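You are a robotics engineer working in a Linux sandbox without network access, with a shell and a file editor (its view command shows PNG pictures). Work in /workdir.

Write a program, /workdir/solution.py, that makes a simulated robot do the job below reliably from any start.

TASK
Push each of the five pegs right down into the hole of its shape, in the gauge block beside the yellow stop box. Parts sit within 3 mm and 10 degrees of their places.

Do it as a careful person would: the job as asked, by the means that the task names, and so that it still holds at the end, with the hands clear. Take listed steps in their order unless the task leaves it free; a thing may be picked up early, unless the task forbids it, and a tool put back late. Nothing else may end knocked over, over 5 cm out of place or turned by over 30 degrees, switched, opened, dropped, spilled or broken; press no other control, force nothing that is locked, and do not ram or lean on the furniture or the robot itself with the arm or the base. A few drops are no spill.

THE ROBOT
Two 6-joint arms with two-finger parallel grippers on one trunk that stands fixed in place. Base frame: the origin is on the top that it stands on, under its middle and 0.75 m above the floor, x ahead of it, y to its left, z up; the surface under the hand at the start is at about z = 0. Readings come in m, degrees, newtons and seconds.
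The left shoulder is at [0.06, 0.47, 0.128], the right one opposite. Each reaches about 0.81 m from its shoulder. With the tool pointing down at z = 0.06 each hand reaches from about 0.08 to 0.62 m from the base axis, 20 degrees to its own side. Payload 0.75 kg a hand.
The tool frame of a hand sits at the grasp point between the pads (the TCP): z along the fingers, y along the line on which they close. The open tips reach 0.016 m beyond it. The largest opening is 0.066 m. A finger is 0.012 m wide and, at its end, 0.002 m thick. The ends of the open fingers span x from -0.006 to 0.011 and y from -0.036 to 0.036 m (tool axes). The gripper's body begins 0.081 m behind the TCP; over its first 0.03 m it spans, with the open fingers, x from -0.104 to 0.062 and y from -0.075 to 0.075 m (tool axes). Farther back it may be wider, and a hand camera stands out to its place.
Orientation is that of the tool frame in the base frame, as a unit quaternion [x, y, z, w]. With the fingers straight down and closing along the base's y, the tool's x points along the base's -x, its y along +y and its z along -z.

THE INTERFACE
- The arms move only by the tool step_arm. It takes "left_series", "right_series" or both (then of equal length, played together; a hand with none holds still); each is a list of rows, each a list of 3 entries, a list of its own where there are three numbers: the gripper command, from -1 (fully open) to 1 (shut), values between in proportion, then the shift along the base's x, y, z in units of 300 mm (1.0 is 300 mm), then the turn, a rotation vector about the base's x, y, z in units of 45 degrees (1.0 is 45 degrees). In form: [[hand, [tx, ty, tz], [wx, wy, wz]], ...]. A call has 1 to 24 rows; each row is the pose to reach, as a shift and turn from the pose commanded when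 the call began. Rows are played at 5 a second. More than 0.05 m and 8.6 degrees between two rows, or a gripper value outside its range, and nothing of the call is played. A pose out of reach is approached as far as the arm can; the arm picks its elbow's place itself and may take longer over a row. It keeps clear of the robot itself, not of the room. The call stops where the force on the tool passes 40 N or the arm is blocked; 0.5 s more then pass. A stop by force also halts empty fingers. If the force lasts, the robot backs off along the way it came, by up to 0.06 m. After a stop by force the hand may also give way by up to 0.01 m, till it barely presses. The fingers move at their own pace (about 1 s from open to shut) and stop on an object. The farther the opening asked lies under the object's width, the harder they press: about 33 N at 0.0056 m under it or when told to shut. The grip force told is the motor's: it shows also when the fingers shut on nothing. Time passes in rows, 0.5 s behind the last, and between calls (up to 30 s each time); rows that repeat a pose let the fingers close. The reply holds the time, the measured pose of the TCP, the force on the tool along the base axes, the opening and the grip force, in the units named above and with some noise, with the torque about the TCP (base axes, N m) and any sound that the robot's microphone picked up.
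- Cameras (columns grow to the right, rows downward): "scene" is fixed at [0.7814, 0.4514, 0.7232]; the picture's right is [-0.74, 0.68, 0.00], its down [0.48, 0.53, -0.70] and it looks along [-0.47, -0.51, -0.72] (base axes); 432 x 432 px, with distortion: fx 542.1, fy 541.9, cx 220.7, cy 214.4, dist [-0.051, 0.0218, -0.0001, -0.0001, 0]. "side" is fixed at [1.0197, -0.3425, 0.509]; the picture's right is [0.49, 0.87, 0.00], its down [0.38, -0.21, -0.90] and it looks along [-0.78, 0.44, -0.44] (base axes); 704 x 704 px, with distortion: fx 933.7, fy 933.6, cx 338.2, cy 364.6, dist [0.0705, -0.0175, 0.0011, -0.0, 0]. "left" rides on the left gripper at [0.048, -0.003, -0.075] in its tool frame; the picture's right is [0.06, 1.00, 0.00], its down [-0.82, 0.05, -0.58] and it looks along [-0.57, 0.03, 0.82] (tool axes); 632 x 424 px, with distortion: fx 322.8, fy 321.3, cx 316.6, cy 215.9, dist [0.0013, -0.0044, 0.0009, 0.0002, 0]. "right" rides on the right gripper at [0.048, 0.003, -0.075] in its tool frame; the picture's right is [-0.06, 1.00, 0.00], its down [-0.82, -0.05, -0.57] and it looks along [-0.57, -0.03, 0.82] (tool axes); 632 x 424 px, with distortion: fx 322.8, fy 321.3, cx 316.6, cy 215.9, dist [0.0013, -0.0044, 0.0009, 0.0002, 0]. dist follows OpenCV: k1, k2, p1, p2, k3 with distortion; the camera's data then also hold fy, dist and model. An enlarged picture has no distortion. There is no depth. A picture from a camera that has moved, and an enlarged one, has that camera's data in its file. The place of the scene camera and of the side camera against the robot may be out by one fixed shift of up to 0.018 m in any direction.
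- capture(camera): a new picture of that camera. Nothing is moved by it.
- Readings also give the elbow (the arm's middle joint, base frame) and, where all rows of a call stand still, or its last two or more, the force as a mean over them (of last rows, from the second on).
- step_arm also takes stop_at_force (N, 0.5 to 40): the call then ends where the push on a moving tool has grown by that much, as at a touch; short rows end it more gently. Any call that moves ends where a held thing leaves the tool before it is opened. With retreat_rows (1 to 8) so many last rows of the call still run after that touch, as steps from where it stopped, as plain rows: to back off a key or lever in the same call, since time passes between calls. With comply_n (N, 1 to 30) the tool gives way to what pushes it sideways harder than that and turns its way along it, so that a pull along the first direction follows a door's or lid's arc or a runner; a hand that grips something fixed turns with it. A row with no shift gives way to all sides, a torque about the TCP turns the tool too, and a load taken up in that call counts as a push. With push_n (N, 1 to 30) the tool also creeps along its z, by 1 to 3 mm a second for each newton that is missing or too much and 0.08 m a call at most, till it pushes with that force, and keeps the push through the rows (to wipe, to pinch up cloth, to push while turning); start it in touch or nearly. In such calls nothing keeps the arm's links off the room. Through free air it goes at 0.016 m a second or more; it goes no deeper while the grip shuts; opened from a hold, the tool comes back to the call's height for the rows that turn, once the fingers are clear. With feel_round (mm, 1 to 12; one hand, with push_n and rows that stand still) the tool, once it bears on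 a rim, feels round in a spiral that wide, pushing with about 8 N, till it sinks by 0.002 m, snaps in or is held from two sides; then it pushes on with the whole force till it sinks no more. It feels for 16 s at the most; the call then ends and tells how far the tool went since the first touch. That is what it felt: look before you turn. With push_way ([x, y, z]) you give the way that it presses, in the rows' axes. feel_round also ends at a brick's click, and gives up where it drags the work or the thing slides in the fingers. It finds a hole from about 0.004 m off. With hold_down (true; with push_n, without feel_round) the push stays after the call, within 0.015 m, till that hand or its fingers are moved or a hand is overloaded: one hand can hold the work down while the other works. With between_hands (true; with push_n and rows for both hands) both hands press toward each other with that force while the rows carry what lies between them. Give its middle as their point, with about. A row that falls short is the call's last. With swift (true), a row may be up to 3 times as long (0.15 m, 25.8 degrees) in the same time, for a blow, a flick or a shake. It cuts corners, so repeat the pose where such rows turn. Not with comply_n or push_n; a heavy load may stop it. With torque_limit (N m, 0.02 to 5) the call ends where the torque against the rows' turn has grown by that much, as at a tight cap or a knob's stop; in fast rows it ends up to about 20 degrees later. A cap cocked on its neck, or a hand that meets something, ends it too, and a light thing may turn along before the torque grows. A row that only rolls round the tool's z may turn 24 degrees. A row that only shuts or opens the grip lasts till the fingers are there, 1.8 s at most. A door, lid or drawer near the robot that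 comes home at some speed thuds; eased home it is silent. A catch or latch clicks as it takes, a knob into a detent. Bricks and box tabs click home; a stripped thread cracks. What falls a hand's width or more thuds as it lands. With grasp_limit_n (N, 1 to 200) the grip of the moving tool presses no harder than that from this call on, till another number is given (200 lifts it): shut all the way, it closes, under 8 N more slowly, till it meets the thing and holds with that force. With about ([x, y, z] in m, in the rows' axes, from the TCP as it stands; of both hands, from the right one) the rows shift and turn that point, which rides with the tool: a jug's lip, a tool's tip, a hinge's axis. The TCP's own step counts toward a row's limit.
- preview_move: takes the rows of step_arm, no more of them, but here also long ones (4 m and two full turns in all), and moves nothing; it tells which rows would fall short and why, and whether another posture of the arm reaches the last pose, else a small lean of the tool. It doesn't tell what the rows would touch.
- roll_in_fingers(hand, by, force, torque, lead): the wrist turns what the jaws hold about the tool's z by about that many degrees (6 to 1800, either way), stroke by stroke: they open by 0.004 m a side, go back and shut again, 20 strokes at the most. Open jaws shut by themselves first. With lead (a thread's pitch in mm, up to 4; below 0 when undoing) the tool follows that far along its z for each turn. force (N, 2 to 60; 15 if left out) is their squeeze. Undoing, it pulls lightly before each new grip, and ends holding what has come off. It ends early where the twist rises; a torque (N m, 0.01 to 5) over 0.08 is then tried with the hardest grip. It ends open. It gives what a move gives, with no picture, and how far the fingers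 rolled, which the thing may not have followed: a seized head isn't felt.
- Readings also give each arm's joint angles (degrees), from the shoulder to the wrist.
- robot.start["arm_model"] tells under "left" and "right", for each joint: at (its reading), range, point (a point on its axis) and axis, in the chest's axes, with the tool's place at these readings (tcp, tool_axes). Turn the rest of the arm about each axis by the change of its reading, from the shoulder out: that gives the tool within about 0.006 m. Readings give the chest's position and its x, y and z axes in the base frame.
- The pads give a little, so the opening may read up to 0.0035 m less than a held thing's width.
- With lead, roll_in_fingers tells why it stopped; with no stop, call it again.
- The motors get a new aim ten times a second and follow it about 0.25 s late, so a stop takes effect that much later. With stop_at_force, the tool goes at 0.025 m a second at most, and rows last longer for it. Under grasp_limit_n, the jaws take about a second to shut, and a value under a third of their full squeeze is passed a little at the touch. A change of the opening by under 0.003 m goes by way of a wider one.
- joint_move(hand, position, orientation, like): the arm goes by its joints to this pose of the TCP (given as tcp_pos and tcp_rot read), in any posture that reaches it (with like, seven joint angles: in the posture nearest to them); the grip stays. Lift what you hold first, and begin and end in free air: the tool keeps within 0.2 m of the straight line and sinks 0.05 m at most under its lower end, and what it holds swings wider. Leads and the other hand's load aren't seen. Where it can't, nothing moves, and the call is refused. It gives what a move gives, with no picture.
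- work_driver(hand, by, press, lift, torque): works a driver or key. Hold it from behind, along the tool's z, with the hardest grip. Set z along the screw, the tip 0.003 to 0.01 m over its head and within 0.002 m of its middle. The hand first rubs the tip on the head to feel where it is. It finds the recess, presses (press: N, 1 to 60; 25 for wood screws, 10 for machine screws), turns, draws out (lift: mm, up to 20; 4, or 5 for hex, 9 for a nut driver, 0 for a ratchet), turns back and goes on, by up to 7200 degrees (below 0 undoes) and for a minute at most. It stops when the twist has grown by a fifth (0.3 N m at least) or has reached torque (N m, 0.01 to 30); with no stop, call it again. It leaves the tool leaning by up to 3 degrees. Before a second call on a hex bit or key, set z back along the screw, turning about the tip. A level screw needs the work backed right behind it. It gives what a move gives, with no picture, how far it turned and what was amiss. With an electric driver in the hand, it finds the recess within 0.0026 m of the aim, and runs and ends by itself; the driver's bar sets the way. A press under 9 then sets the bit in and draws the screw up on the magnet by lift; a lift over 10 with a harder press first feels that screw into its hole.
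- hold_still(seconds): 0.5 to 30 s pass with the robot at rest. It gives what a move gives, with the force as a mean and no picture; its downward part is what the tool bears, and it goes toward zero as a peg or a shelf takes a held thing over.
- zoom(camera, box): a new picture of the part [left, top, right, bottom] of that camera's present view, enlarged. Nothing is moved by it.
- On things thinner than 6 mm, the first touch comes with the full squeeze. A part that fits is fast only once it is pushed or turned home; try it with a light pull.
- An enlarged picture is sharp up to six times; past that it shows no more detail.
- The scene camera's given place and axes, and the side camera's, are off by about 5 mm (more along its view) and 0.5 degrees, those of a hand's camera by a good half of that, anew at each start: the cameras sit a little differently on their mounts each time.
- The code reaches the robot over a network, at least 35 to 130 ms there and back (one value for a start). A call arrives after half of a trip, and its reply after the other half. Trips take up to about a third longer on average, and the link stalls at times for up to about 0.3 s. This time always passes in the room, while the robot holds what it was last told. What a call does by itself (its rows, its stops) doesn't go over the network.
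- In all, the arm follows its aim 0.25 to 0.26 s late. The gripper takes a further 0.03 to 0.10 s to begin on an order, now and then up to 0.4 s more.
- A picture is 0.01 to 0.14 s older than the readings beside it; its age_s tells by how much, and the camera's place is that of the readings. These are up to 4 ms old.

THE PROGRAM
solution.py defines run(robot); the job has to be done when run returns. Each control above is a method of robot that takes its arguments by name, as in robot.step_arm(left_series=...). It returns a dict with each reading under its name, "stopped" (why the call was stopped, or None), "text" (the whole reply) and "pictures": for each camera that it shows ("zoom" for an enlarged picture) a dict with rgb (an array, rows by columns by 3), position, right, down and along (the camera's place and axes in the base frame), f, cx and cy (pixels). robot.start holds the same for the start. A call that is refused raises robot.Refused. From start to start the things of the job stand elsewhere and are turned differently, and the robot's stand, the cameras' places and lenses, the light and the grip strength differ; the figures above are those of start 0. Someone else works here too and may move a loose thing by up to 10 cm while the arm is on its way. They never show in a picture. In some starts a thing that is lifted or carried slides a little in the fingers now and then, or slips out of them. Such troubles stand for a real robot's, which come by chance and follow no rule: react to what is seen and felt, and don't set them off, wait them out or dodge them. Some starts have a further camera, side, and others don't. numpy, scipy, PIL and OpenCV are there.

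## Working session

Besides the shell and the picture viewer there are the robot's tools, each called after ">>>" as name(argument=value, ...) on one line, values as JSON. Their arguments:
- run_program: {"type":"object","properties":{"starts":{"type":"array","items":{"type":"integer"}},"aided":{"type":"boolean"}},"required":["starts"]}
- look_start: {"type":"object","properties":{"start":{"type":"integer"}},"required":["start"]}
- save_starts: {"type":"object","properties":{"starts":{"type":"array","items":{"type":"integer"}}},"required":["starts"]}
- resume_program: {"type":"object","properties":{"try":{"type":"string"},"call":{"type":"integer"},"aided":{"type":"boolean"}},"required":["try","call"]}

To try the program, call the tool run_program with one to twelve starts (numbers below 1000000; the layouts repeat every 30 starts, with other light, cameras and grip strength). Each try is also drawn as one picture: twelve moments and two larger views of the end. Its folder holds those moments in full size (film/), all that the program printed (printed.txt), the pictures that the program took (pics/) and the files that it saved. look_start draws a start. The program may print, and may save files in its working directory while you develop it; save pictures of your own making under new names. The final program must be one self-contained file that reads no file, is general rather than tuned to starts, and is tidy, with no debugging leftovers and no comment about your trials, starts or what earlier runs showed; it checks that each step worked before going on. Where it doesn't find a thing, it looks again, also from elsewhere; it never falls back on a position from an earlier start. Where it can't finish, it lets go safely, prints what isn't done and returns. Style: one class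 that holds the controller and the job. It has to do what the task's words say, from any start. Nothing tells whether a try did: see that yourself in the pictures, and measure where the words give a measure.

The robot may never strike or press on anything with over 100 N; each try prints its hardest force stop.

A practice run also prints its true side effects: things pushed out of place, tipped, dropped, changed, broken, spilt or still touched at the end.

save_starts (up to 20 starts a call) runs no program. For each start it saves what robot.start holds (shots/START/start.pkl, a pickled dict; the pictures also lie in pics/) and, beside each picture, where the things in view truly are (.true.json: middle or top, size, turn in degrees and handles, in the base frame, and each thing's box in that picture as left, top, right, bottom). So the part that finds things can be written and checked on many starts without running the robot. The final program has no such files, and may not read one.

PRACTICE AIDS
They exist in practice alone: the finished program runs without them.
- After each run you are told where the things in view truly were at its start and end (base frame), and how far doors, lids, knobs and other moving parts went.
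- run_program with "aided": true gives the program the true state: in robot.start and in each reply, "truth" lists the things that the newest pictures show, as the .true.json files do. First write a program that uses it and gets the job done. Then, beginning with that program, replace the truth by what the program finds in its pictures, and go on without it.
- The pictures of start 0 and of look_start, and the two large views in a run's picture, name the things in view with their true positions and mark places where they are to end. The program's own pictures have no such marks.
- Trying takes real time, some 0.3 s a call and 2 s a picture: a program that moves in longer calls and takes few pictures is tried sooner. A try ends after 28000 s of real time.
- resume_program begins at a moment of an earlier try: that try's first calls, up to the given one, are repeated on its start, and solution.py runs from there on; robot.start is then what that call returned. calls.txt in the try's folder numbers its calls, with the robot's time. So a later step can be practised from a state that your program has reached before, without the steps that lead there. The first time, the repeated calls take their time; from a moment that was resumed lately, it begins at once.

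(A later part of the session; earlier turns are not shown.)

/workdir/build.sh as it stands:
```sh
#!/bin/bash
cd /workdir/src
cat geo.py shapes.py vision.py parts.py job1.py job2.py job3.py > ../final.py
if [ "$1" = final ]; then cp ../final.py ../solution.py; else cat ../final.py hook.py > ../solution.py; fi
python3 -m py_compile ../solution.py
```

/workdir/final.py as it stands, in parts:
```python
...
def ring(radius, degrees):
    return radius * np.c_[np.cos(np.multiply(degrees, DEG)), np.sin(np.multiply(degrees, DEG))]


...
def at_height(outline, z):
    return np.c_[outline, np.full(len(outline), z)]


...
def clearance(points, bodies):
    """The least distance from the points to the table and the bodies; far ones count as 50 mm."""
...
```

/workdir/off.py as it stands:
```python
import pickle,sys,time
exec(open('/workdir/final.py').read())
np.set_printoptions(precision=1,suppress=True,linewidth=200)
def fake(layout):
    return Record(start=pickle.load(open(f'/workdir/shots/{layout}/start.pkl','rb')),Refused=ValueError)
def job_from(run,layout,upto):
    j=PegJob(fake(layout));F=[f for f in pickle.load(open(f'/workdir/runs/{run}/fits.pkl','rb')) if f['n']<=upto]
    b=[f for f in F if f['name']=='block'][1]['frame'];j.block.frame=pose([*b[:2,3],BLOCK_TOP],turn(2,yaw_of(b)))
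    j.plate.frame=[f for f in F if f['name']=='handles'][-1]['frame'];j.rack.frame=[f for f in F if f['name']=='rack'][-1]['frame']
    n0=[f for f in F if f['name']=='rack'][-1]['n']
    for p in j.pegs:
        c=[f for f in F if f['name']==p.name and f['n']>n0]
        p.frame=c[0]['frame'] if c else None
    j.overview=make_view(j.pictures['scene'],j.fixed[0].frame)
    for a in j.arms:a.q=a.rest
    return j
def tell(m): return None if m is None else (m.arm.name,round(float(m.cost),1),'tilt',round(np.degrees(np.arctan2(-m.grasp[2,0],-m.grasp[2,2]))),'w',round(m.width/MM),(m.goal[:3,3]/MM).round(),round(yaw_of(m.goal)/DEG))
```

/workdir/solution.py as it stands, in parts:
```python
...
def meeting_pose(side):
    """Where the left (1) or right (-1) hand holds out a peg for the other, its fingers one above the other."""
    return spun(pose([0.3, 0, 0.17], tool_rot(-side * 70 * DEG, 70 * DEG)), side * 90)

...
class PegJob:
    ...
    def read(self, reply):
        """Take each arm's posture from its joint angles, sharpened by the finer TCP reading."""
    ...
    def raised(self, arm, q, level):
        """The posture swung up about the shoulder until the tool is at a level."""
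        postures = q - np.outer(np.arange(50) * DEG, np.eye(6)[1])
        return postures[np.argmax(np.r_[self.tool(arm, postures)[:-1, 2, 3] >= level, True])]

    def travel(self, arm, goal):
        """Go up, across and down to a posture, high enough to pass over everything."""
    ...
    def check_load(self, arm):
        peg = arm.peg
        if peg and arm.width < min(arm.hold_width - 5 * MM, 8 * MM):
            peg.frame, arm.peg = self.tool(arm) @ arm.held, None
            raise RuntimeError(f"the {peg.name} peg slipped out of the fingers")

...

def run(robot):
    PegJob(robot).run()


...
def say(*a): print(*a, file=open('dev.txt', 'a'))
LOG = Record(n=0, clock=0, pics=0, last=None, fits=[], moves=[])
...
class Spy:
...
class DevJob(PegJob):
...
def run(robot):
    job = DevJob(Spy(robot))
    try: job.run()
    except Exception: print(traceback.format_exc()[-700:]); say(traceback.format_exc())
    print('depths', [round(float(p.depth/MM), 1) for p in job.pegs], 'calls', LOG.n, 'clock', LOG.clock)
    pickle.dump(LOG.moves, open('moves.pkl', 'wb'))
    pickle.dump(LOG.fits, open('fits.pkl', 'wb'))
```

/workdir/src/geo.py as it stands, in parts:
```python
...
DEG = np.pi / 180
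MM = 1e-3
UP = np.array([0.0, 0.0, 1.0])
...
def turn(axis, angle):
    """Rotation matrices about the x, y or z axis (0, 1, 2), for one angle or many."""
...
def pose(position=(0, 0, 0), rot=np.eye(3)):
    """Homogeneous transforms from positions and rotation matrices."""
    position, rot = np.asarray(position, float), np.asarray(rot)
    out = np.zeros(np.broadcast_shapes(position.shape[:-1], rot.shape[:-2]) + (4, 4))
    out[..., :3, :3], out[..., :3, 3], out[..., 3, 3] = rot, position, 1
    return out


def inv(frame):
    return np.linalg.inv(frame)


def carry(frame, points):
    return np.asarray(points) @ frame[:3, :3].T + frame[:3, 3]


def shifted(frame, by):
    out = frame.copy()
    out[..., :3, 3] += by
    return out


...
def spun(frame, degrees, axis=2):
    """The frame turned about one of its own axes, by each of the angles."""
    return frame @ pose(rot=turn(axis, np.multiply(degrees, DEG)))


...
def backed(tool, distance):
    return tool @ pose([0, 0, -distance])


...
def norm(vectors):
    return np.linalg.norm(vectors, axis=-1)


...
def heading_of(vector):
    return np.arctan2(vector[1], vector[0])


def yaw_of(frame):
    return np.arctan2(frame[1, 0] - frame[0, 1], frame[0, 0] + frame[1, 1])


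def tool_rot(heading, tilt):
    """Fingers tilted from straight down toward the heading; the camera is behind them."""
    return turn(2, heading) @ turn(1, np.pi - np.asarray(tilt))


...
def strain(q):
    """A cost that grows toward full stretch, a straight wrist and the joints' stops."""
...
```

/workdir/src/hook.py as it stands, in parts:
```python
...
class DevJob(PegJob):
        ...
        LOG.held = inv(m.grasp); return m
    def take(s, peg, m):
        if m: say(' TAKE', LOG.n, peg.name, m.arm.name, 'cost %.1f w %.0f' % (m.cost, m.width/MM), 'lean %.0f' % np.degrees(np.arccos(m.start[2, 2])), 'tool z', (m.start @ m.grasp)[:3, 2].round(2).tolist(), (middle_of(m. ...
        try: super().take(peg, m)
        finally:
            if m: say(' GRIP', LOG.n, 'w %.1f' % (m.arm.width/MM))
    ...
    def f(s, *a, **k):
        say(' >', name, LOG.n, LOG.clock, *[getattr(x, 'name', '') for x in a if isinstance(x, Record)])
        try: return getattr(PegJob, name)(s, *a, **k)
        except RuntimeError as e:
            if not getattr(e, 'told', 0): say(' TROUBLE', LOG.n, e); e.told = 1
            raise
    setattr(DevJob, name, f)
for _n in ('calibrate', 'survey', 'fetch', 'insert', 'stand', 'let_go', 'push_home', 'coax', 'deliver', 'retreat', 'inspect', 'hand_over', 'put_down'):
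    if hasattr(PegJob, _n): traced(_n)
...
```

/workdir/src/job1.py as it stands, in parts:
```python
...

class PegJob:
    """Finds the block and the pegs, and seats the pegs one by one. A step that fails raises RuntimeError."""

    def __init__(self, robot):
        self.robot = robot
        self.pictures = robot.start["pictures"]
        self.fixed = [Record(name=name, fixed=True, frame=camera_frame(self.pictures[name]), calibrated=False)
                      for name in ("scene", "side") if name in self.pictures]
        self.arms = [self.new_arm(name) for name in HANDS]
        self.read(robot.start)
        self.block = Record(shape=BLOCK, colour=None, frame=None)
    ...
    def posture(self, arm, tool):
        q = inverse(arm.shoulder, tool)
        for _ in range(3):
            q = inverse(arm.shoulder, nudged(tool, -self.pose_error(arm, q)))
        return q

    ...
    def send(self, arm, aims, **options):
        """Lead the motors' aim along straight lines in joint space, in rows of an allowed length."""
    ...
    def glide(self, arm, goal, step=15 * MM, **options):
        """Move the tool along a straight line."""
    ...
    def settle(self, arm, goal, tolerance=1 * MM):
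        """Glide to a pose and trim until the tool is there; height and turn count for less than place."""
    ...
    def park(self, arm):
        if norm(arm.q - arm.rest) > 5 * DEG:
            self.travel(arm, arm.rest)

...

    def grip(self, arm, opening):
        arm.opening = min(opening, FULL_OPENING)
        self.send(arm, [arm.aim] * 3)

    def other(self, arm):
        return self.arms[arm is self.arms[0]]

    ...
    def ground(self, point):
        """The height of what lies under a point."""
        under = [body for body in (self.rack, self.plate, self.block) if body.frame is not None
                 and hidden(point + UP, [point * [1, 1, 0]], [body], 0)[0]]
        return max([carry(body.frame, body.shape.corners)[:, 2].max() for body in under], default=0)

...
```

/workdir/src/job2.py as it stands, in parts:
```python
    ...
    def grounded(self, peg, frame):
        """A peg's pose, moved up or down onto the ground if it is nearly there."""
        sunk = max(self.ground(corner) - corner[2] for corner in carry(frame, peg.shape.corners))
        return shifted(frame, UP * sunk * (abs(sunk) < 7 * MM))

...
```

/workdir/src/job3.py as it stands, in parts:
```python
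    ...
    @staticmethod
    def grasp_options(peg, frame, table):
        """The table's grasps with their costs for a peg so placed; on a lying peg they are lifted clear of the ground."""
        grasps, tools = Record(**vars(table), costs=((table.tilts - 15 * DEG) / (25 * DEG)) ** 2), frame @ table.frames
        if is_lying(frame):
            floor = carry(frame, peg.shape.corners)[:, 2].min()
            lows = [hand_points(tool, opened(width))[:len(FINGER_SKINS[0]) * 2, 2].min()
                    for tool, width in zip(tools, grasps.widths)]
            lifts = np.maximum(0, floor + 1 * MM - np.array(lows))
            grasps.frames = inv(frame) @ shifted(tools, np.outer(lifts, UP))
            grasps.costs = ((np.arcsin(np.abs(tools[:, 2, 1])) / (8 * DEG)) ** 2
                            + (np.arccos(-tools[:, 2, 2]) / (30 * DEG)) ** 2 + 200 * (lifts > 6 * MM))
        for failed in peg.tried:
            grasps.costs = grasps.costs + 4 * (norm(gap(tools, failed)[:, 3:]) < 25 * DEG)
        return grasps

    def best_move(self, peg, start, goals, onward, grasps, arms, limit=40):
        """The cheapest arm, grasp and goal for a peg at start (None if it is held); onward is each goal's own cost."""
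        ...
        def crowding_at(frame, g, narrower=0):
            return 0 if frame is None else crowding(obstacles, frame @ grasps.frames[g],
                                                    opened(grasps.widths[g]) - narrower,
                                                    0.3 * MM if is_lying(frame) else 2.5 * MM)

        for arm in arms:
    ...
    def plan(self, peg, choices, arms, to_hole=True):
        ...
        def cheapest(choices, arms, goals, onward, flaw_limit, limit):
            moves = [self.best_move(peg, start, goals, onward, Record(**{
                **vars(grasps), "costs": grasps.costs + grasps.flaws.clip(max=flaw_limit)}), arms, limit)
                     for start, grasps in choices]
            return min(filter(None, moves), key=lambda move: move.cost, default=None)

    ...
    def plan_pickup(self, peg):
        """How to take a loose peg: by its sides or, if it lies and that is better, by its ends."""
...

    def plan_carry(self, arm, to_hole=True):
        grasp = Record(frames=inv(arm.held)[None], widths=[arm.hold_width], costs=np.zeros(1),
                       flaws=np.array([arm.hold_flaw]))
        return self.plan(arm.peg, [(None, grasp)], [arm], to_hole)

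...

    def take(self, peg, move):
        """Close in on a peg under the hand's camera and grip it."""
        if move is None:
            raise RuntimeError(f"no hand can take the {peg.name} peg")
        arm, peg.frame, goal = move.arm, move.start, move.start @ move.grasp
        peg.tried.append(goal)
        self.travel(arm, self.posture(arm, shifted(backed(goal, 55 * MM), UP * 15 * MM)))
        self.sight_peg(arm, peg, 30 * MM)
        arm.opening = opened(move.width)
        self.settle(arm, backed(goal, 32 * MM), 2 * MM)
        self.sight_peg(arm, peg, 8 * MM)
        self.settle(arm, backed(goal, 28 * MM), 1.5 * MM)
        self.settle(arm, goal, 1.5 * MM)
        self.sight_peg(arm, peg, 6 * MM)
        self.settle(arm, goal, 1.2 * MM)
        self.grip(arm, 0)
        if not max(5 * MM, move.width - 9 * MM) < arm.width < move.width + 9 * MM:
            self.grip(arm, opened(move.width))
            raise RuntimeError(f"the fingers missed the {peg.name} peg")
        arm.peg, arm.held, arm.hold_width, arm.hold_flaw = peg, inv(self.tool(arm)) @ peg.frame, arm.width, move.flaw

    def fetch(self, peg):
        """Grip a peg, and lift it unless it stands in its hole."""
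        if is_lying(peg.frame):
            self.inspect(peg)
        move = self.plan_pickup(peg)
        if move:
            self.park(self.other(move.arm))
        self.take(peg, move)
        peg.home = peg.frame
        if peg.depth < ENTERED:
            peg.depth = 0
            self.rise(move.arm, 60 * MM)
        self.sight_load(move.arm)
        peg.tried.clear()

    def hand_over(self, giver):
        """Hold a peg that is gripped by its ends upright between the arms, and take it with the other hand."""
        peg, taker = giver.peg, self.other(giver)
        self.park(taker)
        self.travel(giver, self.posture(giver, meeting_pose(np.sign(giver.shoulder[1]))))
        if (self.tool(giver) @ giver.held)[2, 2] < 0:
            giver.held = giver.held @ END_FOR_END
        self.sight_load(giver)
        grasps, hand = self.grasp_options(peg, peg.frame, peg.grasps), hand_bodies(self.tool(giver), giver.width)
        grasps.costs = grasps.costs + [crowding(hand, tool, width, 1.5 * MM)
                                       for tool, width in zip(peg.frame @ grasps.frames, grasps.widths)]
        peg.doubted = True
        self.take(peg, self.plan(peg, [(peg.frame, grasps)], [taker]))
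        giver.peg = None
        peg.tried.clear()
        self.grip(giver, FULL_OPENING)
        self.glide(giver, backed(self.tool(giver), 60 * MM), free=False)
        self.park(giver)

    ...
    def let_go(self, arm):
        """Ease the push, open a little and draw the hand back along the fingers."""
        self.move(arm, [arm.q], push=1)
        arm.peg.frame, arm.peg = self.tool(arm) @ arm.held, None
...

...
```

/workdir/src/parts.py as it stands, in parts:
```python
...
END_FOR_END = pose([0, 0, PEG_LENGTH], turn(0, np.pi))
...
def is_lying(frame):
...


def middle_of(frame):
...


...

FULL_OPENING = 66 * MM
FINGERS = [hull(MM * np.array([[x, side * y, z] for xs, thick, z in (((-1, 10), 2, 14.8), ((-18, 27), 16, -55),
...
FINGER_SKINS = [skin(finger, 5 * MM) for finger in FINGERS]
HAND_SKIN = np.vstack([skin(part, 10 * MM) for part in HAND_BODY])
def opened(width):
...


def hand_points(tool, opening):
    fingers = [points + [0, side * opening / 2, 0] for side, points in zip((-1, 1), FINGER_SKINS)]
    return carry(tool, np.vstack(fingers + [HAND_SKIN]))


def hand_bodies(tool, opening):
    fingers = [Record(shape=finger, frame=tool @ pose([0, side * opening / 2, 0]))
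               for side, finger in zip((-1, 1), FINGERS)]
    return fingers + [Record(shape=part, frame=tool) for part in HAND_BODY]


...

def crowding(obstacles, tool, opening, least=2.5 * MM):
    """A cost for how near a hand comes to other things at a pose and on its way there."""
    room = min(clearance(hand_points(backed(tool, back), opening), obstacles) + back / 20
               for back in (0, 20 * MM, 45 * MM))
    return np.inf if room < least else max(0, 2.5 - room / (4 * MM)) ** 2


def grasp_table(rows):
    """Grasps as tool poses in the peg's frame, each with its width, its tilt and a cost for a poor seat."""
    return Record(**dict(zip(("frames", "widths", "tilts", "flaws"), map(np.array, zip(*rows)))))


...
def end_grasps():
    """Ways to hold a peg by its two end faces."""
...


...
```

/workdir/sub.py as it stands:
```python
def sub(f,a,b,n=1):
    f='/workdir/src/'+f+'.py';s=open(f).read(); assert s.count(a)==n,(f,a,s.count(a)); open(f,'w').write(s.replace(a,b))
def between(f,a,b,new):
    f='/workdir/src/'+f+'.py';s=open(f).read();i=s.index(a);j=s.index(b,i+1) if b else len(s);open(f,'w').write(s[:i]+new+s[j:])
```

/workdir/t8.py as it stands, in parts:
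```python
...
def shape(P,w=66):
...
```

View /workdir/v/m.png

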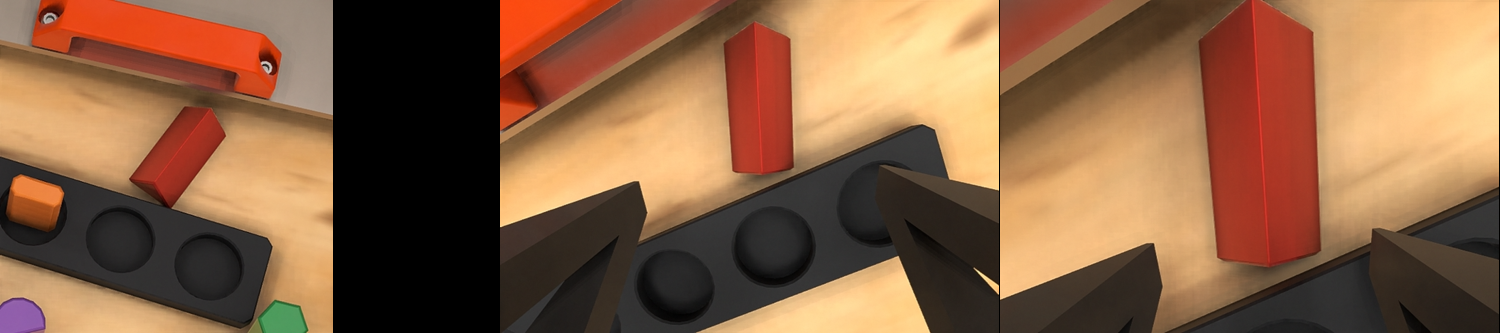

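```bash
cd /workdir && cat > e2.py <<'EOF'
from sub import *
between('parts','def crowding','def grasp_table','''def crowding(obstacles, tool, opening, skimming=False):
    """A cost for how near a hand comes to other things at a pose and on its way there; it may skim the ground."""
    rooms = [clearance(hand_points(backed(tool, back), opening), obstacles) + back / 20
             for back in np.array([0, 8, 20, 45] if skimming else [0, 20, 45]) * MM]
    if min(rooms) < (0.3 if skimming else 2.5) * MM:
        return np.inf
    return max(0, 2.5 - min(rooms[-3:]) / (4 * MM)) ** 2


''')
sub('job3','''            return 0 if frame is None else crowding(obstacles, frame @ grasps.frames[g],
                                                    opened(grasps.widths[g]) - narrower,
                                                    0.3 * MM if is_lying(frame) else 2.5 * MM)
''','''            opening = opened(grasps.widths[g]) - narrower
            return 0 if frame is None else crowding(obstacles, frame @ grasps.frames[g], opening, is_lying(frame))
''')
sub('job3','crowding(hand, tool, width, 1.5 * MM)','crowding(hand, tool, width)')
sub('job3','''def grasp_options(peg, frame, table):
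        """The table's grasps with their costs for a peg so placed; on a lying peg they are lifted clear of the ground."""''','''def grasp_options(peg, frame, table, most_lift=6 * MM):
        """The table's grasps and their costs for a peg so placed; on a lying peg they are lifted off the ground."""''')
sub('job3','(lifts > 6 * MM)','(lifts > most_lift)')
sub('job3','''    def plan_carry(''','''    def plan_drag(self, peg):
        """How to slide a lying peg by its sides to a pose in which its ends are free."""
        obstacles, middle = self.obstacles(peg), middle_of(peg.frame)
        ends = self.grasp_options(peg, peg.frame, end_grasps())
        from_above = ends.frames[np.argsort(ends.costs)[:2]]
        shifts = np.vstack([[0, 0], ring(12, np.arange(8) * 45), ring(30, np.arange(8) * 45)])
        slides, costs = [], []
        for shift, angle in product(at_height(shifts * MM, 0), np.arange(-90, 91, 15) * DEG):
            way = [pose(middle + share * shift, turn(2, share * angle)) @ pose(-middle) for share in (0.3, 0.65, 1)]
            rooms = [clearance(carry(slide @ peg.frame, peg.shape.corners) + UP * 5 * MM, obstacles) for slide in way]
            slides.append(way[-1])
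            costs.append(norm(shift) / (15 * MM) + abs(angle) + np.maximum(0, 4 - np.array(rooms) / MM).sum() + 3 * min(
                crowding(obstacles, tool, FULL_OPENING, True) for tool in way[-1] @ peg.frame @ from_above))
        moves = [self.best_move(peg, start, np.array(slides) @ start, np.array(costs),
                                self.grasp_options(peg, start, peg.grasps, 12 * MM), self.arms, 120)
                 for start in (peg.frame, peg.frame @ END_FOR_END)]
        return best_of(moves)

    def plan_carry(''')
sub('job3','return min(filter(None, moves), key=lambda move: move.cost, default=None)','return best_of(moves)',2)
sub('job1','''

class PegJob:''','''

def best_of(moves):
    return min(filter(None, moves), key=lambda move: move.cost, default=None)


class PegJob:''')
sub('job3','def take(self, peg, move):','def take(self, peg, move, squeeze=FULL_SQUEEZE):')
sub('job3','''        self.settle(arm, goal, 1.2 * MM)
        self.grip(arm, 0)''','''        self.settle(arm, goal, 1.2 * MM)
        self.grip(arm, 0, squeeze)''')
sub('job3','''        move = self.plan_pickup(peg)
        if move:
            self.park(self.other(move.arm))
        self.take(peg, move)
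''','''        move = self.plan_pickup(peg)
        if move is None and is_lying(peg.frame):
            return self.drag(peg)
        self.take(peg, move)
''')
sub('job3','''        peg.tried.append(goal)
''','''        peg.tried.append(goal)
        if not self.other(arm).peg:
            self.park(self.other(arm))
''')
sub('job3','''    def hand_over(self''','''    def drag(self, peg):
        """Pinch a lying peg that cannot be lifted where it is, and slide it along the ground."""
        move = self.plan_drag(peg)
        self.take(peg, move, LIGHT_SQUEEZE)
        self.glide(move.arm, move.goal @ move.grasp, step=5 * MM, free=False)
        self.let_go(move.arm)

    def hand_over(self''')
sub('job1','''    def grip(self, arm, opening):
        arm.opening = min(opening, FULL_OPENING)
        self.send(arm, [arm.aim] * 3)''','''    def grip(self, arm, opening, squeeze=FULL_SQUEEZE):
        arm.opening = min(opening, FULL_OPENING)
        self.send(arm, [arm.aim] * 3, grasp_limit_n=squeeze)''')
sub('parts','FULL_OPENING = 66 * MM','FULL_OPENING, FULL_SQUEEZE, LIGHT_SQUEEZE = 66 * MM, 200, 8')
sub('hook','def take(s, peg, m):','def take(s, peg, m, *a):')
sub('hook','super().take(peg, m)','super().take(peg, m, *a)')
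sub('hook',"'inspect',","'inspect', 'drag',")
EOF
python3 e2.py && ./build.sh && cat > t21.py <<'EOF'
from off import *
j=job_from('010_start88',28,30)
for p in j.pegs[1:]: p.frame=None
peg=j.pegs[0]
peg.frame=j.grounded(peg,[f for f in pickle.load(open('runs/010_start88/fits.pkl','rb')) if f['name']=='triangular'][1]['frame'])
t=time.time();m=j.plan_pickup(peg);print(tell(m),time.time()-t)
t=time.time();m=j.plan_drag(peg);print(tell(m),time.time()-t,middle_of(m.start)/MM,middle_of(m.goal)/MM,heading_of(m.start[:3,2])/DEG,heading_of(m.goal[:3,2])/DEG)
peg.frame=m.goal
t=time.time();m=j.plan_pickup(peg);print(tell(m),time.time()-t,(m.start@m.grasp)[:3,2].round(3).tolist())
for giver in j.arms:
  taker=j.other(giver);side=np.sign(giver.shoulder[1])
  for x,z,h,tl,roll in product((0.3,),(0.17,),(50,70,90),(65,75),(90,-90)):
    T=spun(pose([x,0,z],tool_rot(-side*h*DEG,tl*DEG)),side*roll);q=j.posture(giver,T)
    if not np.isfinite(strain(q)): print(giver.name,h,tl,roll,'no',(q/DEG).round());continue
    fr=T@inv(m.grasp)
    if fr[2,2]<0: fr=fr@END_FOR_END
    g=j.grasp_options(peg,fr,peg.grasps);hand=hand_bodies(T,0.055)
    c=np.array([crowding(hand,tool,w) for tool,w in zip(fr@g.frames,g.widths)]);g.costs=g.costs+c+g.flaws.clip(max=3)
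    tk=g.costs+strain(j.posture(taker,fr@g.frames));k=tk.argmin()
    print(giver.name,h,tl,roll,'strain %.1f'%strain(q),(q/DEG).round(),'low %.0f'%(hand_points(T,.055)[:,2].min()/MM),'take %.1f crowd %.1f tilt %.0f w %.0f'%(tk[k],c[k],g.tilts[k]/DEG,g.widths[k]/MM),'n<12',(tk<12).sum(),(fr@g.frames[k])[:3,2].round(2).tolist())
EOF
python3 t21.py
```

```text
None 8.906753301620483Traceback (most recent call last):
  File "/workdir/t21.py", line 7, in <module>
    t=time.time();m=j.plan_drag(peg);print(tell(m),time.time()-t,middle_of(m.start)/MM,middle_of(m.goal)/MM,heading_of(m.start[:3,2])/DEG,heading_of(m.goal[:3,2])/DEG)
                                                                           ^^^^^^^
AttributeError: 'NoneType' object has no attribute 'start'
```

```bash
cd /workdir && cat > t22.py <<'EOF'
from off import *
j=job_from('010_start88',28,30)
for p in j.pegs[1:]: p.frame=None
peg=j.pegs[0]
peg.frame=j.grounded(peg,[f for f in pickle.load(open('runs/010_start88/fits.pkl','rb')) if f['name']=='triangular'][1]['frame'])
bm=j.best_move
def spy(peg,start,goals,onward,g,arms,limit):
    o=np.argsort(onward)[:5];print('onward',onward[o],[(middle_of(goals[k])/MM).round().tolist()+[round(heading_of(goals[k][:3,2])/DEG)] for k in o])
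    for k in np.argsort(g.costs+g.flaws)[:12]:
        T=start@g.frames[k]
        print(k,'%.1f'%g.costs[k],g.tilts[k]/DEG,round(g.widths[k]/MM),T[:3,3]/MM,[float(round(clearance(hand_points(T,opened(g.widths[k])),[b])/MM,1)) for b in j.obstacles(peg)],[float(strain(j.posture(a,T)).round(1)) for a in j.arms])
    return bm(peg,start,goals,onward,g,arms,limit)
j.best_move=spy
j.plan_drag(peg)
EOF
python3 t22.py
```

```text
onward [10.8 10.8 11.1 12.7 13.2] [[341.0, -134.0, 8.0, 82], [341.0, -117.0, 8.0, 82], [337.0, -126.0, 8.0, 82], [341.0, -134.0, 8.0, 97], [341.0, -117.0, 8.0, 97]]
329 0.1 80.0 28 [ 329.8 -117.9   15.4] [0.5, 0.5, 0.5, 0.5, 0.5, 0.5, 0.5] [inf, 0.3]
328 0.2 75.0 28 [ 329.1 -117.6   15.2] [0.5, 0.5, 0.5, 0.5, 0.5, 0.5, 0.5] [inf, 0.3]
327 0.4 70.0 28 [ 328.5 -117.3   14.9] [0.5, 0.4, 0.5, 0.5, 0.5, 0.5, 0.5] [25.2, 0.3]
326 0.7 65.0 28 [ 327.9 -117.1   14.5] [0.5, -0.4, 0.5, 0.5, 0.5, 0.5, 0.5] [6.9, 0.3]
325 1.0 59.99999999999999 28 [ 327.4 -116.9   14. ] [0.5, -1.2, 0.5, 0.5, 0.5, 0.5, 0.5] [0.9, 0.3]
324 1.3 55.0 28 [ 327.4 -116.9   13.4] [0.5, -1.4, 0.5, 0.5, 0.5, 0.5, 0.5] [0.6, 0.3]
323 1.7 50.0 28 [ 327.6 -117.    12.7] [0.5, -1.5, 0.5, 0.5, 0.5, 0.5, 0.5] [0.5, 0.3]
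322 2.2 45.0 28 [ 328.  -117.2   11.9] [0.5, -2.6, 0.5, 0.5, 0.5, 0.5, 0.5] [0.5, 0.3]
321 2.7 40.0 28 [ 328.5 -117.4   11. ] [-6.1, -6.1, -6.1, -6.1, -6.1, -6.1, -6.1] [0.5, 0.3]
336 3.3 -35.0 28 [ 331.7 -118.7   17.4] [0.5, -4.7, 0.5, 0.5, 0.5, 0.5, 0.5] [0.6, 0.8]
320 3.3 35.0 28 [ 328.5 -117.4   10.1] [-19.2, -19.2, -19.2, -19.2, -19.2, -19.2, -19.2] [0.6, 0.3]
319 3.9 29.999999999999996 28 [ 328.5 -117.4    9. ] [-32.1, -32.1, -32.1, -32.1, -32.1, -32.1, -32.1] [0.6, 0.4]
onward [10.8 10.8 11.1 12.7 13.2] [[341.0, -134.0, 8.0, -98], [341.0, -117.0, 8.0, -98], [337.0, -126.0, 8.0, -98], [341.0, -134.0, 8.0, -83], [341.0, -117.0, 8.0, -83]]
209 0.1 80.0 28 [ 368.6 -134.    15.4] [0.5, 0.5, 0.5, -13.4, 0.5, -14.7, 0.5] [inf, 0.1]
208 0.3 75.0 28 [ 369.2 -134.3   15.1] [0.5, 0.5, 0.5, -14.3, 0.5, -14.8, 0.5] [inf, 0.1]
207 0.5 70.0 28 [ 369.9 -134.5   14.8] [0.5, 0.5, 0.5, -15.1, 0.5, -14.7, 0.5] [inf, 0.1]
206 0.7 65.0 28 [ 370.4 -134.8   14.4] [0.5, 0.5, 0.5, -15.7, 0.5, -14.7, 0.5] [inf, 0.1]
205 1.0 59.99999999999999 28 [ 371.  -135.    13.9] [0.5, 0.5, 0.5, -15.2, 0.5, -14.9, 0.5] [inf, 0.1]
204 1.4 55.0 28 [ 370.9 -135.    13.2] [0.5, 0.5, 0.5, -15.8, 0.5, -14.9, 0.5] [inf, 0.1]
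203 1.8 50.0 28 [ 370.6 -134.9   12.5] [0.5, 0.5, 0.5, -15.7, 0.5, -14.8, 0.5] [inf, 0.2]
202 2.3 45.0 28 [ 370.2 -134.7   11.7] [0.5, 0.5, 0.5, -15.6, 0.5, -14.8, 0.5] [inf, 0.2]
201 2.9 40.0 28 [ 369.6 -134.5   10.8] [-9.7, -9.7, -9.7, -16.0, -9.7, -14.8, -9.7] [inf, 0.2]
200 3.4 35.0 28 [ 369.7 -134.5    9.8] [-22.7, -22.7, -22.7, -22.7, -22.7, -22.7, -22.7] [inf, 0.2]
199 4.1 29.999999999999996 28 [ 369.7 -134.5    8.7] [-35.6, -35.6, -35.6, -35.6, -35.6, -35.6, -35.6] [inf, 0.4]
217 4.1 -29.999999999999996 28 [ 367.  -133.4   16.6] [-5.8, -5.8, -5.8, -16.0, -5.8, -14.9, -5.8] [inf, 0.8]
```

```bash
cd /workdir && cat > t22.py <<'EOF'
from off import *
j=job_from('010_start88',28,30)
for p in j.pegs[1:]: p.frame=None
peg=j.pegs[0]
peg.frame=j.grounded(peg,[f for f in pickle.load(open('runs/010_start88/fits.pkl','rb')) if f['name']=='triangular'][1]['frame'])
bm=j.best_move
print([len(s) for s in FINGER_SKINS],yaw_of(j.plate.frame)/DEG)
def spy(peg,start,goals,onward,g,arms,limit):
    for o in np.argsort(onward)[:12]:
      for k in (328,):
        T=goals[o]@g.frames[k]
        print('%.1f'%onward[o],(middle_of(goals[o])/MM).round().tolist(),round(heading_of(goals[o][:3,2])/DEG),[float(round(clearance(hand_points(T,opened(g.widths[k])-8*MM),[b])/MM,1)) for b in j.obstacles(peg)],[float(strain(j.posture(a,T)).round(1)) for a in j.arms],(j.posture(j.arms[1],T)/DEG).round())
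    raise SystemExit
j.best_move=spy
j.plan_drag(peg)
EOF
python3 t22.py
```

```text
[480, 439] 1.360088723005652
10.8 [341.0, -134.0, 8.0] 82 [0.5, 0.5, 0.5, -2.8, 0.5, -5.8, 0.5] [inf, 0.0] [ 54.  48.  67.  -6.  78. -26.]
10.8 [341.0, -117.0, 8.0] 82 [0.5, 0.5, 0.5, -2.9, 0.5, -5.8, 0.5] [17.5, 0.0] [ 55.  50.  62.  -6.  81. -25.]
11.1 [337.0, -126.0, 8.0] 82 [0.5, 0.2, 0.5, -0.1, 0.5, -3.3, 0.5] [29.7, 0.0] [ 55.  49.  65.  -6.  79. -25.]
12.7 [341.0, -134.0, 8.0] 97 [0.5, -1.7, 0.5, 0.5, 0.5, 0.5, 0.5] [inf, 0.1] [ 56.  46.  70.  -9.  75. -38.]
13.2 [341.0, -117.0, 8.0] 97 [0.5, -2.2, 0.5, 0.5, 0.5, 0.5, 0.5] [6.3, 0.1] [ 57.  49.  65.  -9.  78. -37.]
16.0 [337.0, -126.0, 8.0] 97 [0.5, -3.7, 0.5, 0.5, 0.5, 0.5, 0.5] [13.1, 0.1] [ 57.  47.  68.  -9.  76. -37.]
21.4 [349.0, -138.0, 8.0] 97 [0.5, 0.5, 0.5, -3.2, 0.5, -4.2, 0.5] [inf, 0.1] [ 55.  46.  69. -10.  75. -39.]
21.4 [349.0, -156.0, 8.0] 97 [0.5, 0.5, 0.5, -2.8, 0.5, -3.7, 0.5] [inf, 0.1] [ 54.  44.  74. -10.  73. -40.]
21.4 [349.0, -126.0, 8.0] 97 [0.5, 0.5, 0.5, -3.5, 0.5, -4.5, 0.5] [22.1, 0.1] [ 56.  48.  66.  -9.  77. -39.]
22.3 [337.0, -126.0, 8.0] 67 [0.5, 0.5, 0.5, -4.2, 0.5, -10.2, 0.5] [inf, 0.0] [ 53.  50.  63.  -3.  81. -13.]
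23.8 [341.0, -134.0, 8.0] 112 [0.5, -3.4, 0.5, 0.5, 0.5, 0.5, 0.5] [inf, 0.1] [ 58.  44.  74. -12.  71. -50.]
23.8 [349.0, -114.0, 8.0] 97 [0.5, 0.5, 0.5, -3.8, 0.5, -4.6, 0.5] [7.0, 0.1] [ 57.  50.  63.  -9.  79. -38.]
```

```bash
cd /workdir && cat > e3.py <<'EOF'
from sub import *
between('parts','def hand_points','def hand_bodies','''def finger_points(tool, opening):
    return carry(tool, np.vstack([points + [0, side * opening / 2, 0] for side, points in zip((-1, 1), FINGER_SKINS)]))


def hand_points(tool, opening):
    return np.vstack([finger_points(tool, opening), carry(tool, HAND_SKIN)])


''')
sub('job3','''            lows = [hand_points(tool, opened(width))[:len(FINGER_SKINS[0]) * 2, 2].min()
                    for tool, width in zip(tools, grasps.widths)]''','''            lows = [finger_points(tool, opened(width))[:, 2].min() for tool, width in zip(tools, grasps.widths)]''')
sub('job2','''        sunk = max(self.ground(corner) - corner[2] for corner in carry(frame, peg.shape.corners))
        return shifted(frame, UP * sunk * (abs(sunk) < 7 * MM))''','''        sunk = [self.ground(corner) - corner[2] for corner in carry(frame, peg.shape.corners)]
        return shifted(frame, UP * max((depth for depth in sunk if abs(depth) < 7 * MM), default=0))''')
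between('job3','        shifts = np.vstack([[0, 0], ring(12','    def plan_carry','''        shifts = np.vstack([[0, 0], *(ring(radius, np.arange(8) * 45) for radius in (6, 12, 25, 45))])
        slides, costs = [], []
        for shift, angle in product(at_height(shifts * MM, 0), np.arange(-90, 91, 15) * DEG):
            way = [pose(middle + share * shift, turn(2, share * angle)) @ pose(-middle) for share in (0.3, 0.65, 1)]
            rooms = [clearance(carry(slide @ peg.frame, peg.shape.corners) + UP * 5 * MM, obstacles) for slide in way]
            freed = min(crowding(obstacles, tool, FULL_OPENING, True) for tool in way[-1] @ peg.frame @ from_above)
            slides.append(way[-1])
            costs.append(norm(shift) / (15 * MM) + abs(angle) + (4 - np.array(rooms) / MM).clip(0).sum() + 3 * freed)
        pinches = Record(**{**vars(peg.grasps), "widths": peg.grasps.widths - 6 * MM})
        return best_of(self.best_move(peg, start, np.array(slides) @ start, np.array(costs),
                                      self.grasp_options(peg, start, pinches, 12 * MM), self.arms, 120)
                       for start in (peg.frame, peg.frame @ END_FOR_END))

''')
EOF
python3 e3.py && ./build.sh && python3 t21.py
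```

```text
None 9.59750247001648
('right', 17.7, 'tilt', 80, 'w', 22, array([ 344., -162.,    8.]), 38) 11.46436882019043 [ 349.2 -125.9    8.4] [ 340.7 -134.4    8.4] 157.43217757629876 97.43217757629876
('right', 20.1, 'tilt', 134, 'w', 55, array([ 344., -162.,    8.]), 38) 9.177294492721558 [-0.008, 0.011, -1.0]
left 50 65 90 strain 1.5 [-70.  19. 103. 109.  19. -29.] low 136 take 3.8 crowd 0.4 tilt 15 w 28 n<12 38 [-0.41, 0.49, -0.77]
left 50 65 -90 strain 2.2 [-70.  19. 103. 109.  19. 151.] low 136 take 3.8 crowd 0.4 tilt 15 w 28 n<12 38 [-0.41, 0.49, -0.77]
left 50 75 90 strain 1.6 [-70.  21. 108. 139.  30. -58.] low 119 take 3.7 crowd 0.4 tilt 15 w 28 n<12 38 [-0.32, 0.38, -0.87]
left 50 75 -90 strain 2.0 [-70.  21. 108. 139.  30. 122.] low 119 take 3.7 crowd 0.4 tilt 15 w 28 n<12 38 [-0.32, 0.38, -0.87]
left 70 65 90 strain 5.0 [ -59.   19.  104. -128.   12. -137.] low 136 take 3.7 crowd 0.4 tilt 15 w 28 n<12 39 [-0.22, 0.6, -0.77]
left 70 65 -90 strain 4.5 [ -59.   19.  104. -128.   12.   43.] low 136 take 3.7 crowd 0.4 tilt 15 w 28 n<12 39 [-0.22, 0.6, -0.77]
left 70 75 90 strain 3.1 [ -59.   21.  109. -156.   27. -109.] low 119 take 3.6 crowd 0.4 tilt 15 w 28 n<12 39 [-0.17, 0.47, -0.87]
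left 70 75 -90 strain 2.9 [ -59.   21.  109. -156.   27.   71.] low 119 take 3.6 crowd 0.4 tilt 15 w 28 n<12 39 [-0.17, 0.47, -0.87]
left 90 65 90 strain 2.4 [ -50.   23.   98.  -90.   35. -161.] low 136 take 3.5 crowd 0.4 tilt 15 w 28 n<12 36 [0.0, 0.64, -0.77]
left 90 65 -90 strain 0.6 [-50.  23.  98. -90.  35.  19.] low 136 take 3.5 crowd 0.4 tilt 15 w 28 n<12 36 [0.0, 0.64, -0.77]
left 90 75 90 strain 1.6 [ -49.   25.  103. -111.   43. -140.] low 119 take 3.5 crowd 0.4 tilt 15 w 28 n<12 36 [0.0, 0.5, -0.87]
left 90 75 -90 strain 1.0 [ -49.   25.  103. -111.   43.   40.] low 119 take 3.5 crowd 0.4 tilt 15 w 28 n<12 36 [0.0, 0.5, -0.87]
right 50 65 90 strain 1.5 [  70.   19.  103. -109.   19.   29.] low 136 take 3.8 crowd 0.4 tilt 15 w 28 n<12 38 [-0.41, -0.49, -0.77]
right 50 65 -90 strain 2.2 [  70.   19.  103. -109.   19. -151.] low 136 take 3.8 crowd 0.4 tilt 15 w 28 n<12 38 [-0.41, -0.49, -0.77]
right 50 75 90 strain 1.6 [  70.   21.  108. -139.   30.   58.] low 119 take 3.7 crowd 0.4 tilt 15 w 28 n<12 38 [-0.32, -0.38, -0.87]
right 50 75 -90 strain 2.0 [  70.   21.  108. -139.   30. -122.] low 119 take 3.7 crowd 0.4 tilt 15 w 28 n<12 38 [-0.32, -0.38, -0.87]
right 70 65 90 strain 5.0 [ 59.  19. 104. 128.  12. 137.] low 136 take 3.7 crowd 0.4 tilt 15 w 28 n<12 39 [-0.22, -0.6, -0.77]
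right 70 65 -90 strain 4.5 [ 59.  19. 104. 128.  12. -43.] low 136 take 3.7 crowd 0.4 tilt 15 w 28 n<12 39 [-0.22, -0.6, -0.77]
right 70 75 90 strain 3.1 [ 59.  21. 109. 156.  27. 109.] low 119 take 3.6 crowd 0.4 tilt 15 w 28 n<12 39 [-0.17, -0.47, -0.87]
right 70 75 -90 strain 2.9 [ 59.  21. 109. 156.  27. -71.] low 119 take 3.6 crowd 0.4 tilt 15 w 28 n<12 39 [-0.17, -0.47, -0.87]
right 90 65 90 strain 2.4 [ 50.  23.  98.  90.  35. 161.] low 136 take 3.5 crowd 0.4 tilt 15 w 28 n<12 36 [-0.0, -0.64, -0.77]
right 90 65 -90 strain 0.6 [ 50.  23.  98.  90.  35. -19.] low 136 take 3.5 crowd 0.4 tilt 15 w 28 n<12 36 [-0.0, -0.64, -0.77]
right 90 75 90 strain 1.6 [ 49.  25. 103. 111.  43. 140.] low 119 take 3.5 crowd 0.4 tilt 15 w 28 n<12 36 [-0.0, -0.5, -0.87]
right 90 75 -90 strain 1.0 [ 49.  25. 103. 111.  43. -40.] low 119 take 3.5 crowd 0.4 tilt 15 w 28 n<12 36 [-0.0, -0.5, -0.87]
```

```bash
cd /workdir && cat > e4.py <<'EOF'
from sub import *
sub('parts','spun(pose([0.3, 0, 0.17], tool_rot(-side * 70 * DEG, 70 * DEG)), side * 90)','spun(pose([0.3, 0, 0.14], tool_rot(-side * np.pi / 2, 70 * DEG)), -side * 90)')
sub('hook','def run(robot):','''MODE = ''
class DropJob(DevJob):
    """drops every peg once on its way to the hole"""
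    def insert(s, arm, hole):
        peg = arm.peg
        if not hasattr(s, 'rng'): s.rng = np.random.default_rng(int(abs(s.robot.start['left_tcp_pos'][0]) * 1e4))
        if not getattr(peg, 'dropped', 0) and not is_lying(peg.home):
            peg.dropped = 1
            a, b = arm.q, s.posture(arm, shifted(hole, UP * 45 * MM) @ inv(arm.held))
            q = s.raised(arm, a + (b - a) * s.rng.uniform(0.05, 0.9), 0.13)
            q[4] += s.rng.uniform(-15, 15) * DEG
            s.travel(arm, q)
            say(' DROP', LOG.n, peg.name, (s.tool(arm)[:3, 3]/MM).round())
            s.grip(arm, FULL_OPENING); s.grip(arm, 0); s.check_load(arm)
        return super().insert(arm, hole)
class LyingJob(DevJob):
    def next_peg(s):
        for p in s.pegs[1:]: p.failures = 99
        return super().next_peg()
def run(robot):''')
sub('hook','job = DevJob(Spy(robot))',"job = {'': DevJob, 'drop': DropJob, 'lying': LyingJob}[MODE](Spy(robot))")
s=open('build.sh').read()
s=s.replace('python3 -m py','if [ -n "$1" ] && [ "$1" != final ]; then sed -i "s/^MODE = \'\'/MODE = \'$1\'/" ../solution.py; fi\npython3 -m py')
open('build.sh','w').write(s)
EOF
python3 e4.py && ./build.sh lying && grep -n "^MODE" solution.py
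```

```text
1597:MODE = 'lying'
```

>>> run_program(starts=[28,58])

```text
start 28: the program ran to its end; ended at 239 s after 116 calls; force stops 0; side effects: none; picture: runs/013_start28/film.png
truly, at the start (base frame, m): gauge block middle [0.565, 0.131, 0.044], turned -91.0 degrees; triangular peg middle [0.342, -0.128, 0.006], turned 67.0 degrees; square peg middle [0.293, 0.107, 0.028], turned 117.0 degrees; hexagonal peg middle [0.252, -0.195, 0.028], turned -180.0 degrees; half-round peg middle [0.221, -0.06, 0.028], turned 28.0 degrees; flat peg middle [0.289, -0.054, 0.032], turned -93.0 degrees; peg rack middle [0.288, -0.054, 0.007], turned -93.0 degrees; yellow box stop release knob middle [0.443, 0.339, 0.124], turned to -0.0 degrees (shut 0.0, open 40.0); yellow box stop button middle [0.443, 0.339, 0.112], slid to -0.0 (shut 0.0, open 0.005); green practice cube middle [0.243, 0.297, 0.018], turned -88.0 degrees; hex key middle [0.245, 0.19, 0.003], turned -86.0 degrees; yellow stop box middle [0.443, 0.346, 0.073], turned -89.0 degrees; black practice cube middle [0.281, 0.335, 0.018], turned -89.0 degrees; blue practice cube middle [0.243, 0.335, 0.018], turned -90.0 degrees; cube tray middle [0.262, 0.335, 0.008], turned -90.0 degrees; yellow practice cube middle [0.281, 0.373, 0.018], turned -91.0 degrees
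truly, at the end (base frame, m): gauge block middle [0.565, 0.131, 0.044], turned -91.0 degrees; triangular peg middle [0.566, 0.215, 0.066], turned 69.0 degrees; square peg middle [0.293, 0.107, 0.028], turned 117.0 degrees; hexagonal peg middle [0.252, -0.195, 0.028], turned -180.0 degrees; half-round peg middle [0.221, -0.06, 0.028], turned 28.0 degrees; flat peg middle [0.288, -0.054, 0.032], turned -93.0 degrees; thumb screw middle [0.275, 0.484, 0.015], turned -90.0 degrees; thumb screw middle [0.275, 0.52, 0.015], turned -90.0 degrees; thumb screw middle [0.275, 0.448, 0.015], turned -90.0 degrees; yellow box stop release knob middle [0.443, 0.339, 0.124], turned to -0.0 degrees (shut 0.0, open 40.0); yellow practice cube middle [0.281, 0.373, 0.018], turned -91.0 degrees; red practice cube middle [0.243, 0.373, 0.018], turned -92.0 degrees; yellow box stop button middle [0.443, 0.339, 0.112], slid to -0.0 (shut 0.0, open 0.005); black practice cube middle [0.281, 0.335, 0.018], turned -89.0 degrees; blue practice cube middle [0.243, 0.335, 0.018], turned -90.0 degrees; yellow stop box middle [0.443, 0.346, 0.073], turned -89.0 degrees
truly, parts that move: yellow box stop release knob turns from 0 (shut) to 40 (open) degrees: -0 at the start, -0 to -0 on the way, -0 at the end; yellow box stop button slides from 0 (shut) to 5 (open) mm: -0 at the start, -0 to -0 on the way, -0 at the end; turntable power switch turns from 0 (shut) to 60 (open) degrees: 0 at the start, 0 to 0 on the way, 0 at the end
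Not pushed right down: the square, hexagonal, half-round, flat peg(s).
depths [17.9, 0.0, 0.0, 0.0, 0.0] calls 116 clock 236.8

start 58: the program ran to its end; ended at 424 s after 76 calls; force stops 0; side effects: none; picture: runs/013_start58/film.png
truly, at the start (base frame, m): gauge block middle [0.565, 0.131, 0.044], turned -91.0 degrees; triangular peg middle [0.342, -0.128, 0.006], turned 67.0 degrees; square peg middle [0.293, 0.107, 0.028], turned 117.0 degrees; hexagonal peg middle [0.252, -0.195, 0.028], turned -180.0 degrees; half-round peg middle [0.221, -0.06, 0.028], turned 28.0 degrees; flat peg middle [0.289, -0.054, 0.032], turned -93.0 degrees; peg rack middle [0.289, -0.054, 0.007], turned -93.0 degrees; yellow box stop release knob middle [0.443, 0.339, 0.124], turned to -0.0 degrees (shut 0.0, open 40.0); yellow box stop button middle [0.443, 0.339, 0.112], slid to -0.0 (shut 0.0, open 0.005); green practice cube middle [0.243, 0.297, 0.018], turned -88.0 degrees; hex key middle [0.245, 0.19, 0.003], turned -86.0 degrees; black practice cube middle [0.281, 0.335, 0.018], turned -89.0 degrees; yellow stop box middle [0.443, 0.346, 0.073], turned -89.0 degrees; blue practice cube middle [0.243, 0.335, 0.018], turned -90.0 degrees; cube tray middle [0.262, 0.335, 0.008], turned -90.0 degrees; yellow practice cube middle [0.281, 0.373, 0.018], turned -91.0 degrees
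truly, at the end (base frame, m): gauge block middle [0.565, 0.131, 0.044], turned -91.0 degrees; triangular peg middle [0.342, -0.128, 0.006], turned 67.0 degrees; square peg middle [0.293, 0.107, 0.028], turned 117.0 degrees; hexagonal peg middle [0.252, -0.195, 0.028], turned -180.0 degrees; half-round peg middle [0.221, -0.06, 0.028], turned 28.0 degrees; flat peg middle [0.289, -0.054, 0.032], turned -93.0 degrees; thumb screw middle [0.275, 0.484, 0.015], turned -90.0 degrees; thumb screw middle [0.275, 0.52, 0.015], turned -90.0 degrees; thumb screw middle [0.275, 0.448, 0.015], turned -90.0 degrees; yellow box stop release knob middle [0.443, 0.339, 0.124], turned to -0.0 degrees (shut 0.0, open 40.0); yellow practice cube middle [0.281, 0.373, 0.018], turned -91.0 degrees; red practice cube middle [0.243, 0.373, 0.018], turned -92.0 degrees; yellow box stop button middle [0.443, 0.339, 0.112], slid to -0.0 (shut 0.0, open 0.005); black practice cube middle [0.281, 0.335, 0.018], turned -89.0 degrees; blue practice cube middle [0.243, 0.335, 0.018], turned -90.0 degrees; yellow stop box middle [0.443, 0.346, 0.073], turned -89.0 degrees
truly, parts that move: yellow box stop release knob turns from 0 (shut) to 40 (open) degrees: -0 at the start, -0 to -0 on the way, -0 at the end; yellow box stop button slides from 0 (shut) to 5 (open) mm: -0 at the start, -0 to -0 on the way, -0 at the end
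Trouble: no hand can take the triangular peg
Trouble: no hand can take the triangular peg
Trouble: no hand can take the triangular peg
Trouble: no hand can take the triangular peg
Trouble: no hand can take the triangular peg
Trouble: no hand can take the triangular peg
Trouble: no hand can take the triangular peg
Trouble: no hand can take the triangular peg
Trouble: no hand can take the triangular peg
Not pushed right down: the triangular, square, hexagonal, half-round, flat peg(s).
depths [0.0, 0.0, 0.0, 0.0, 0.0] calls 76 clock 423.0
```

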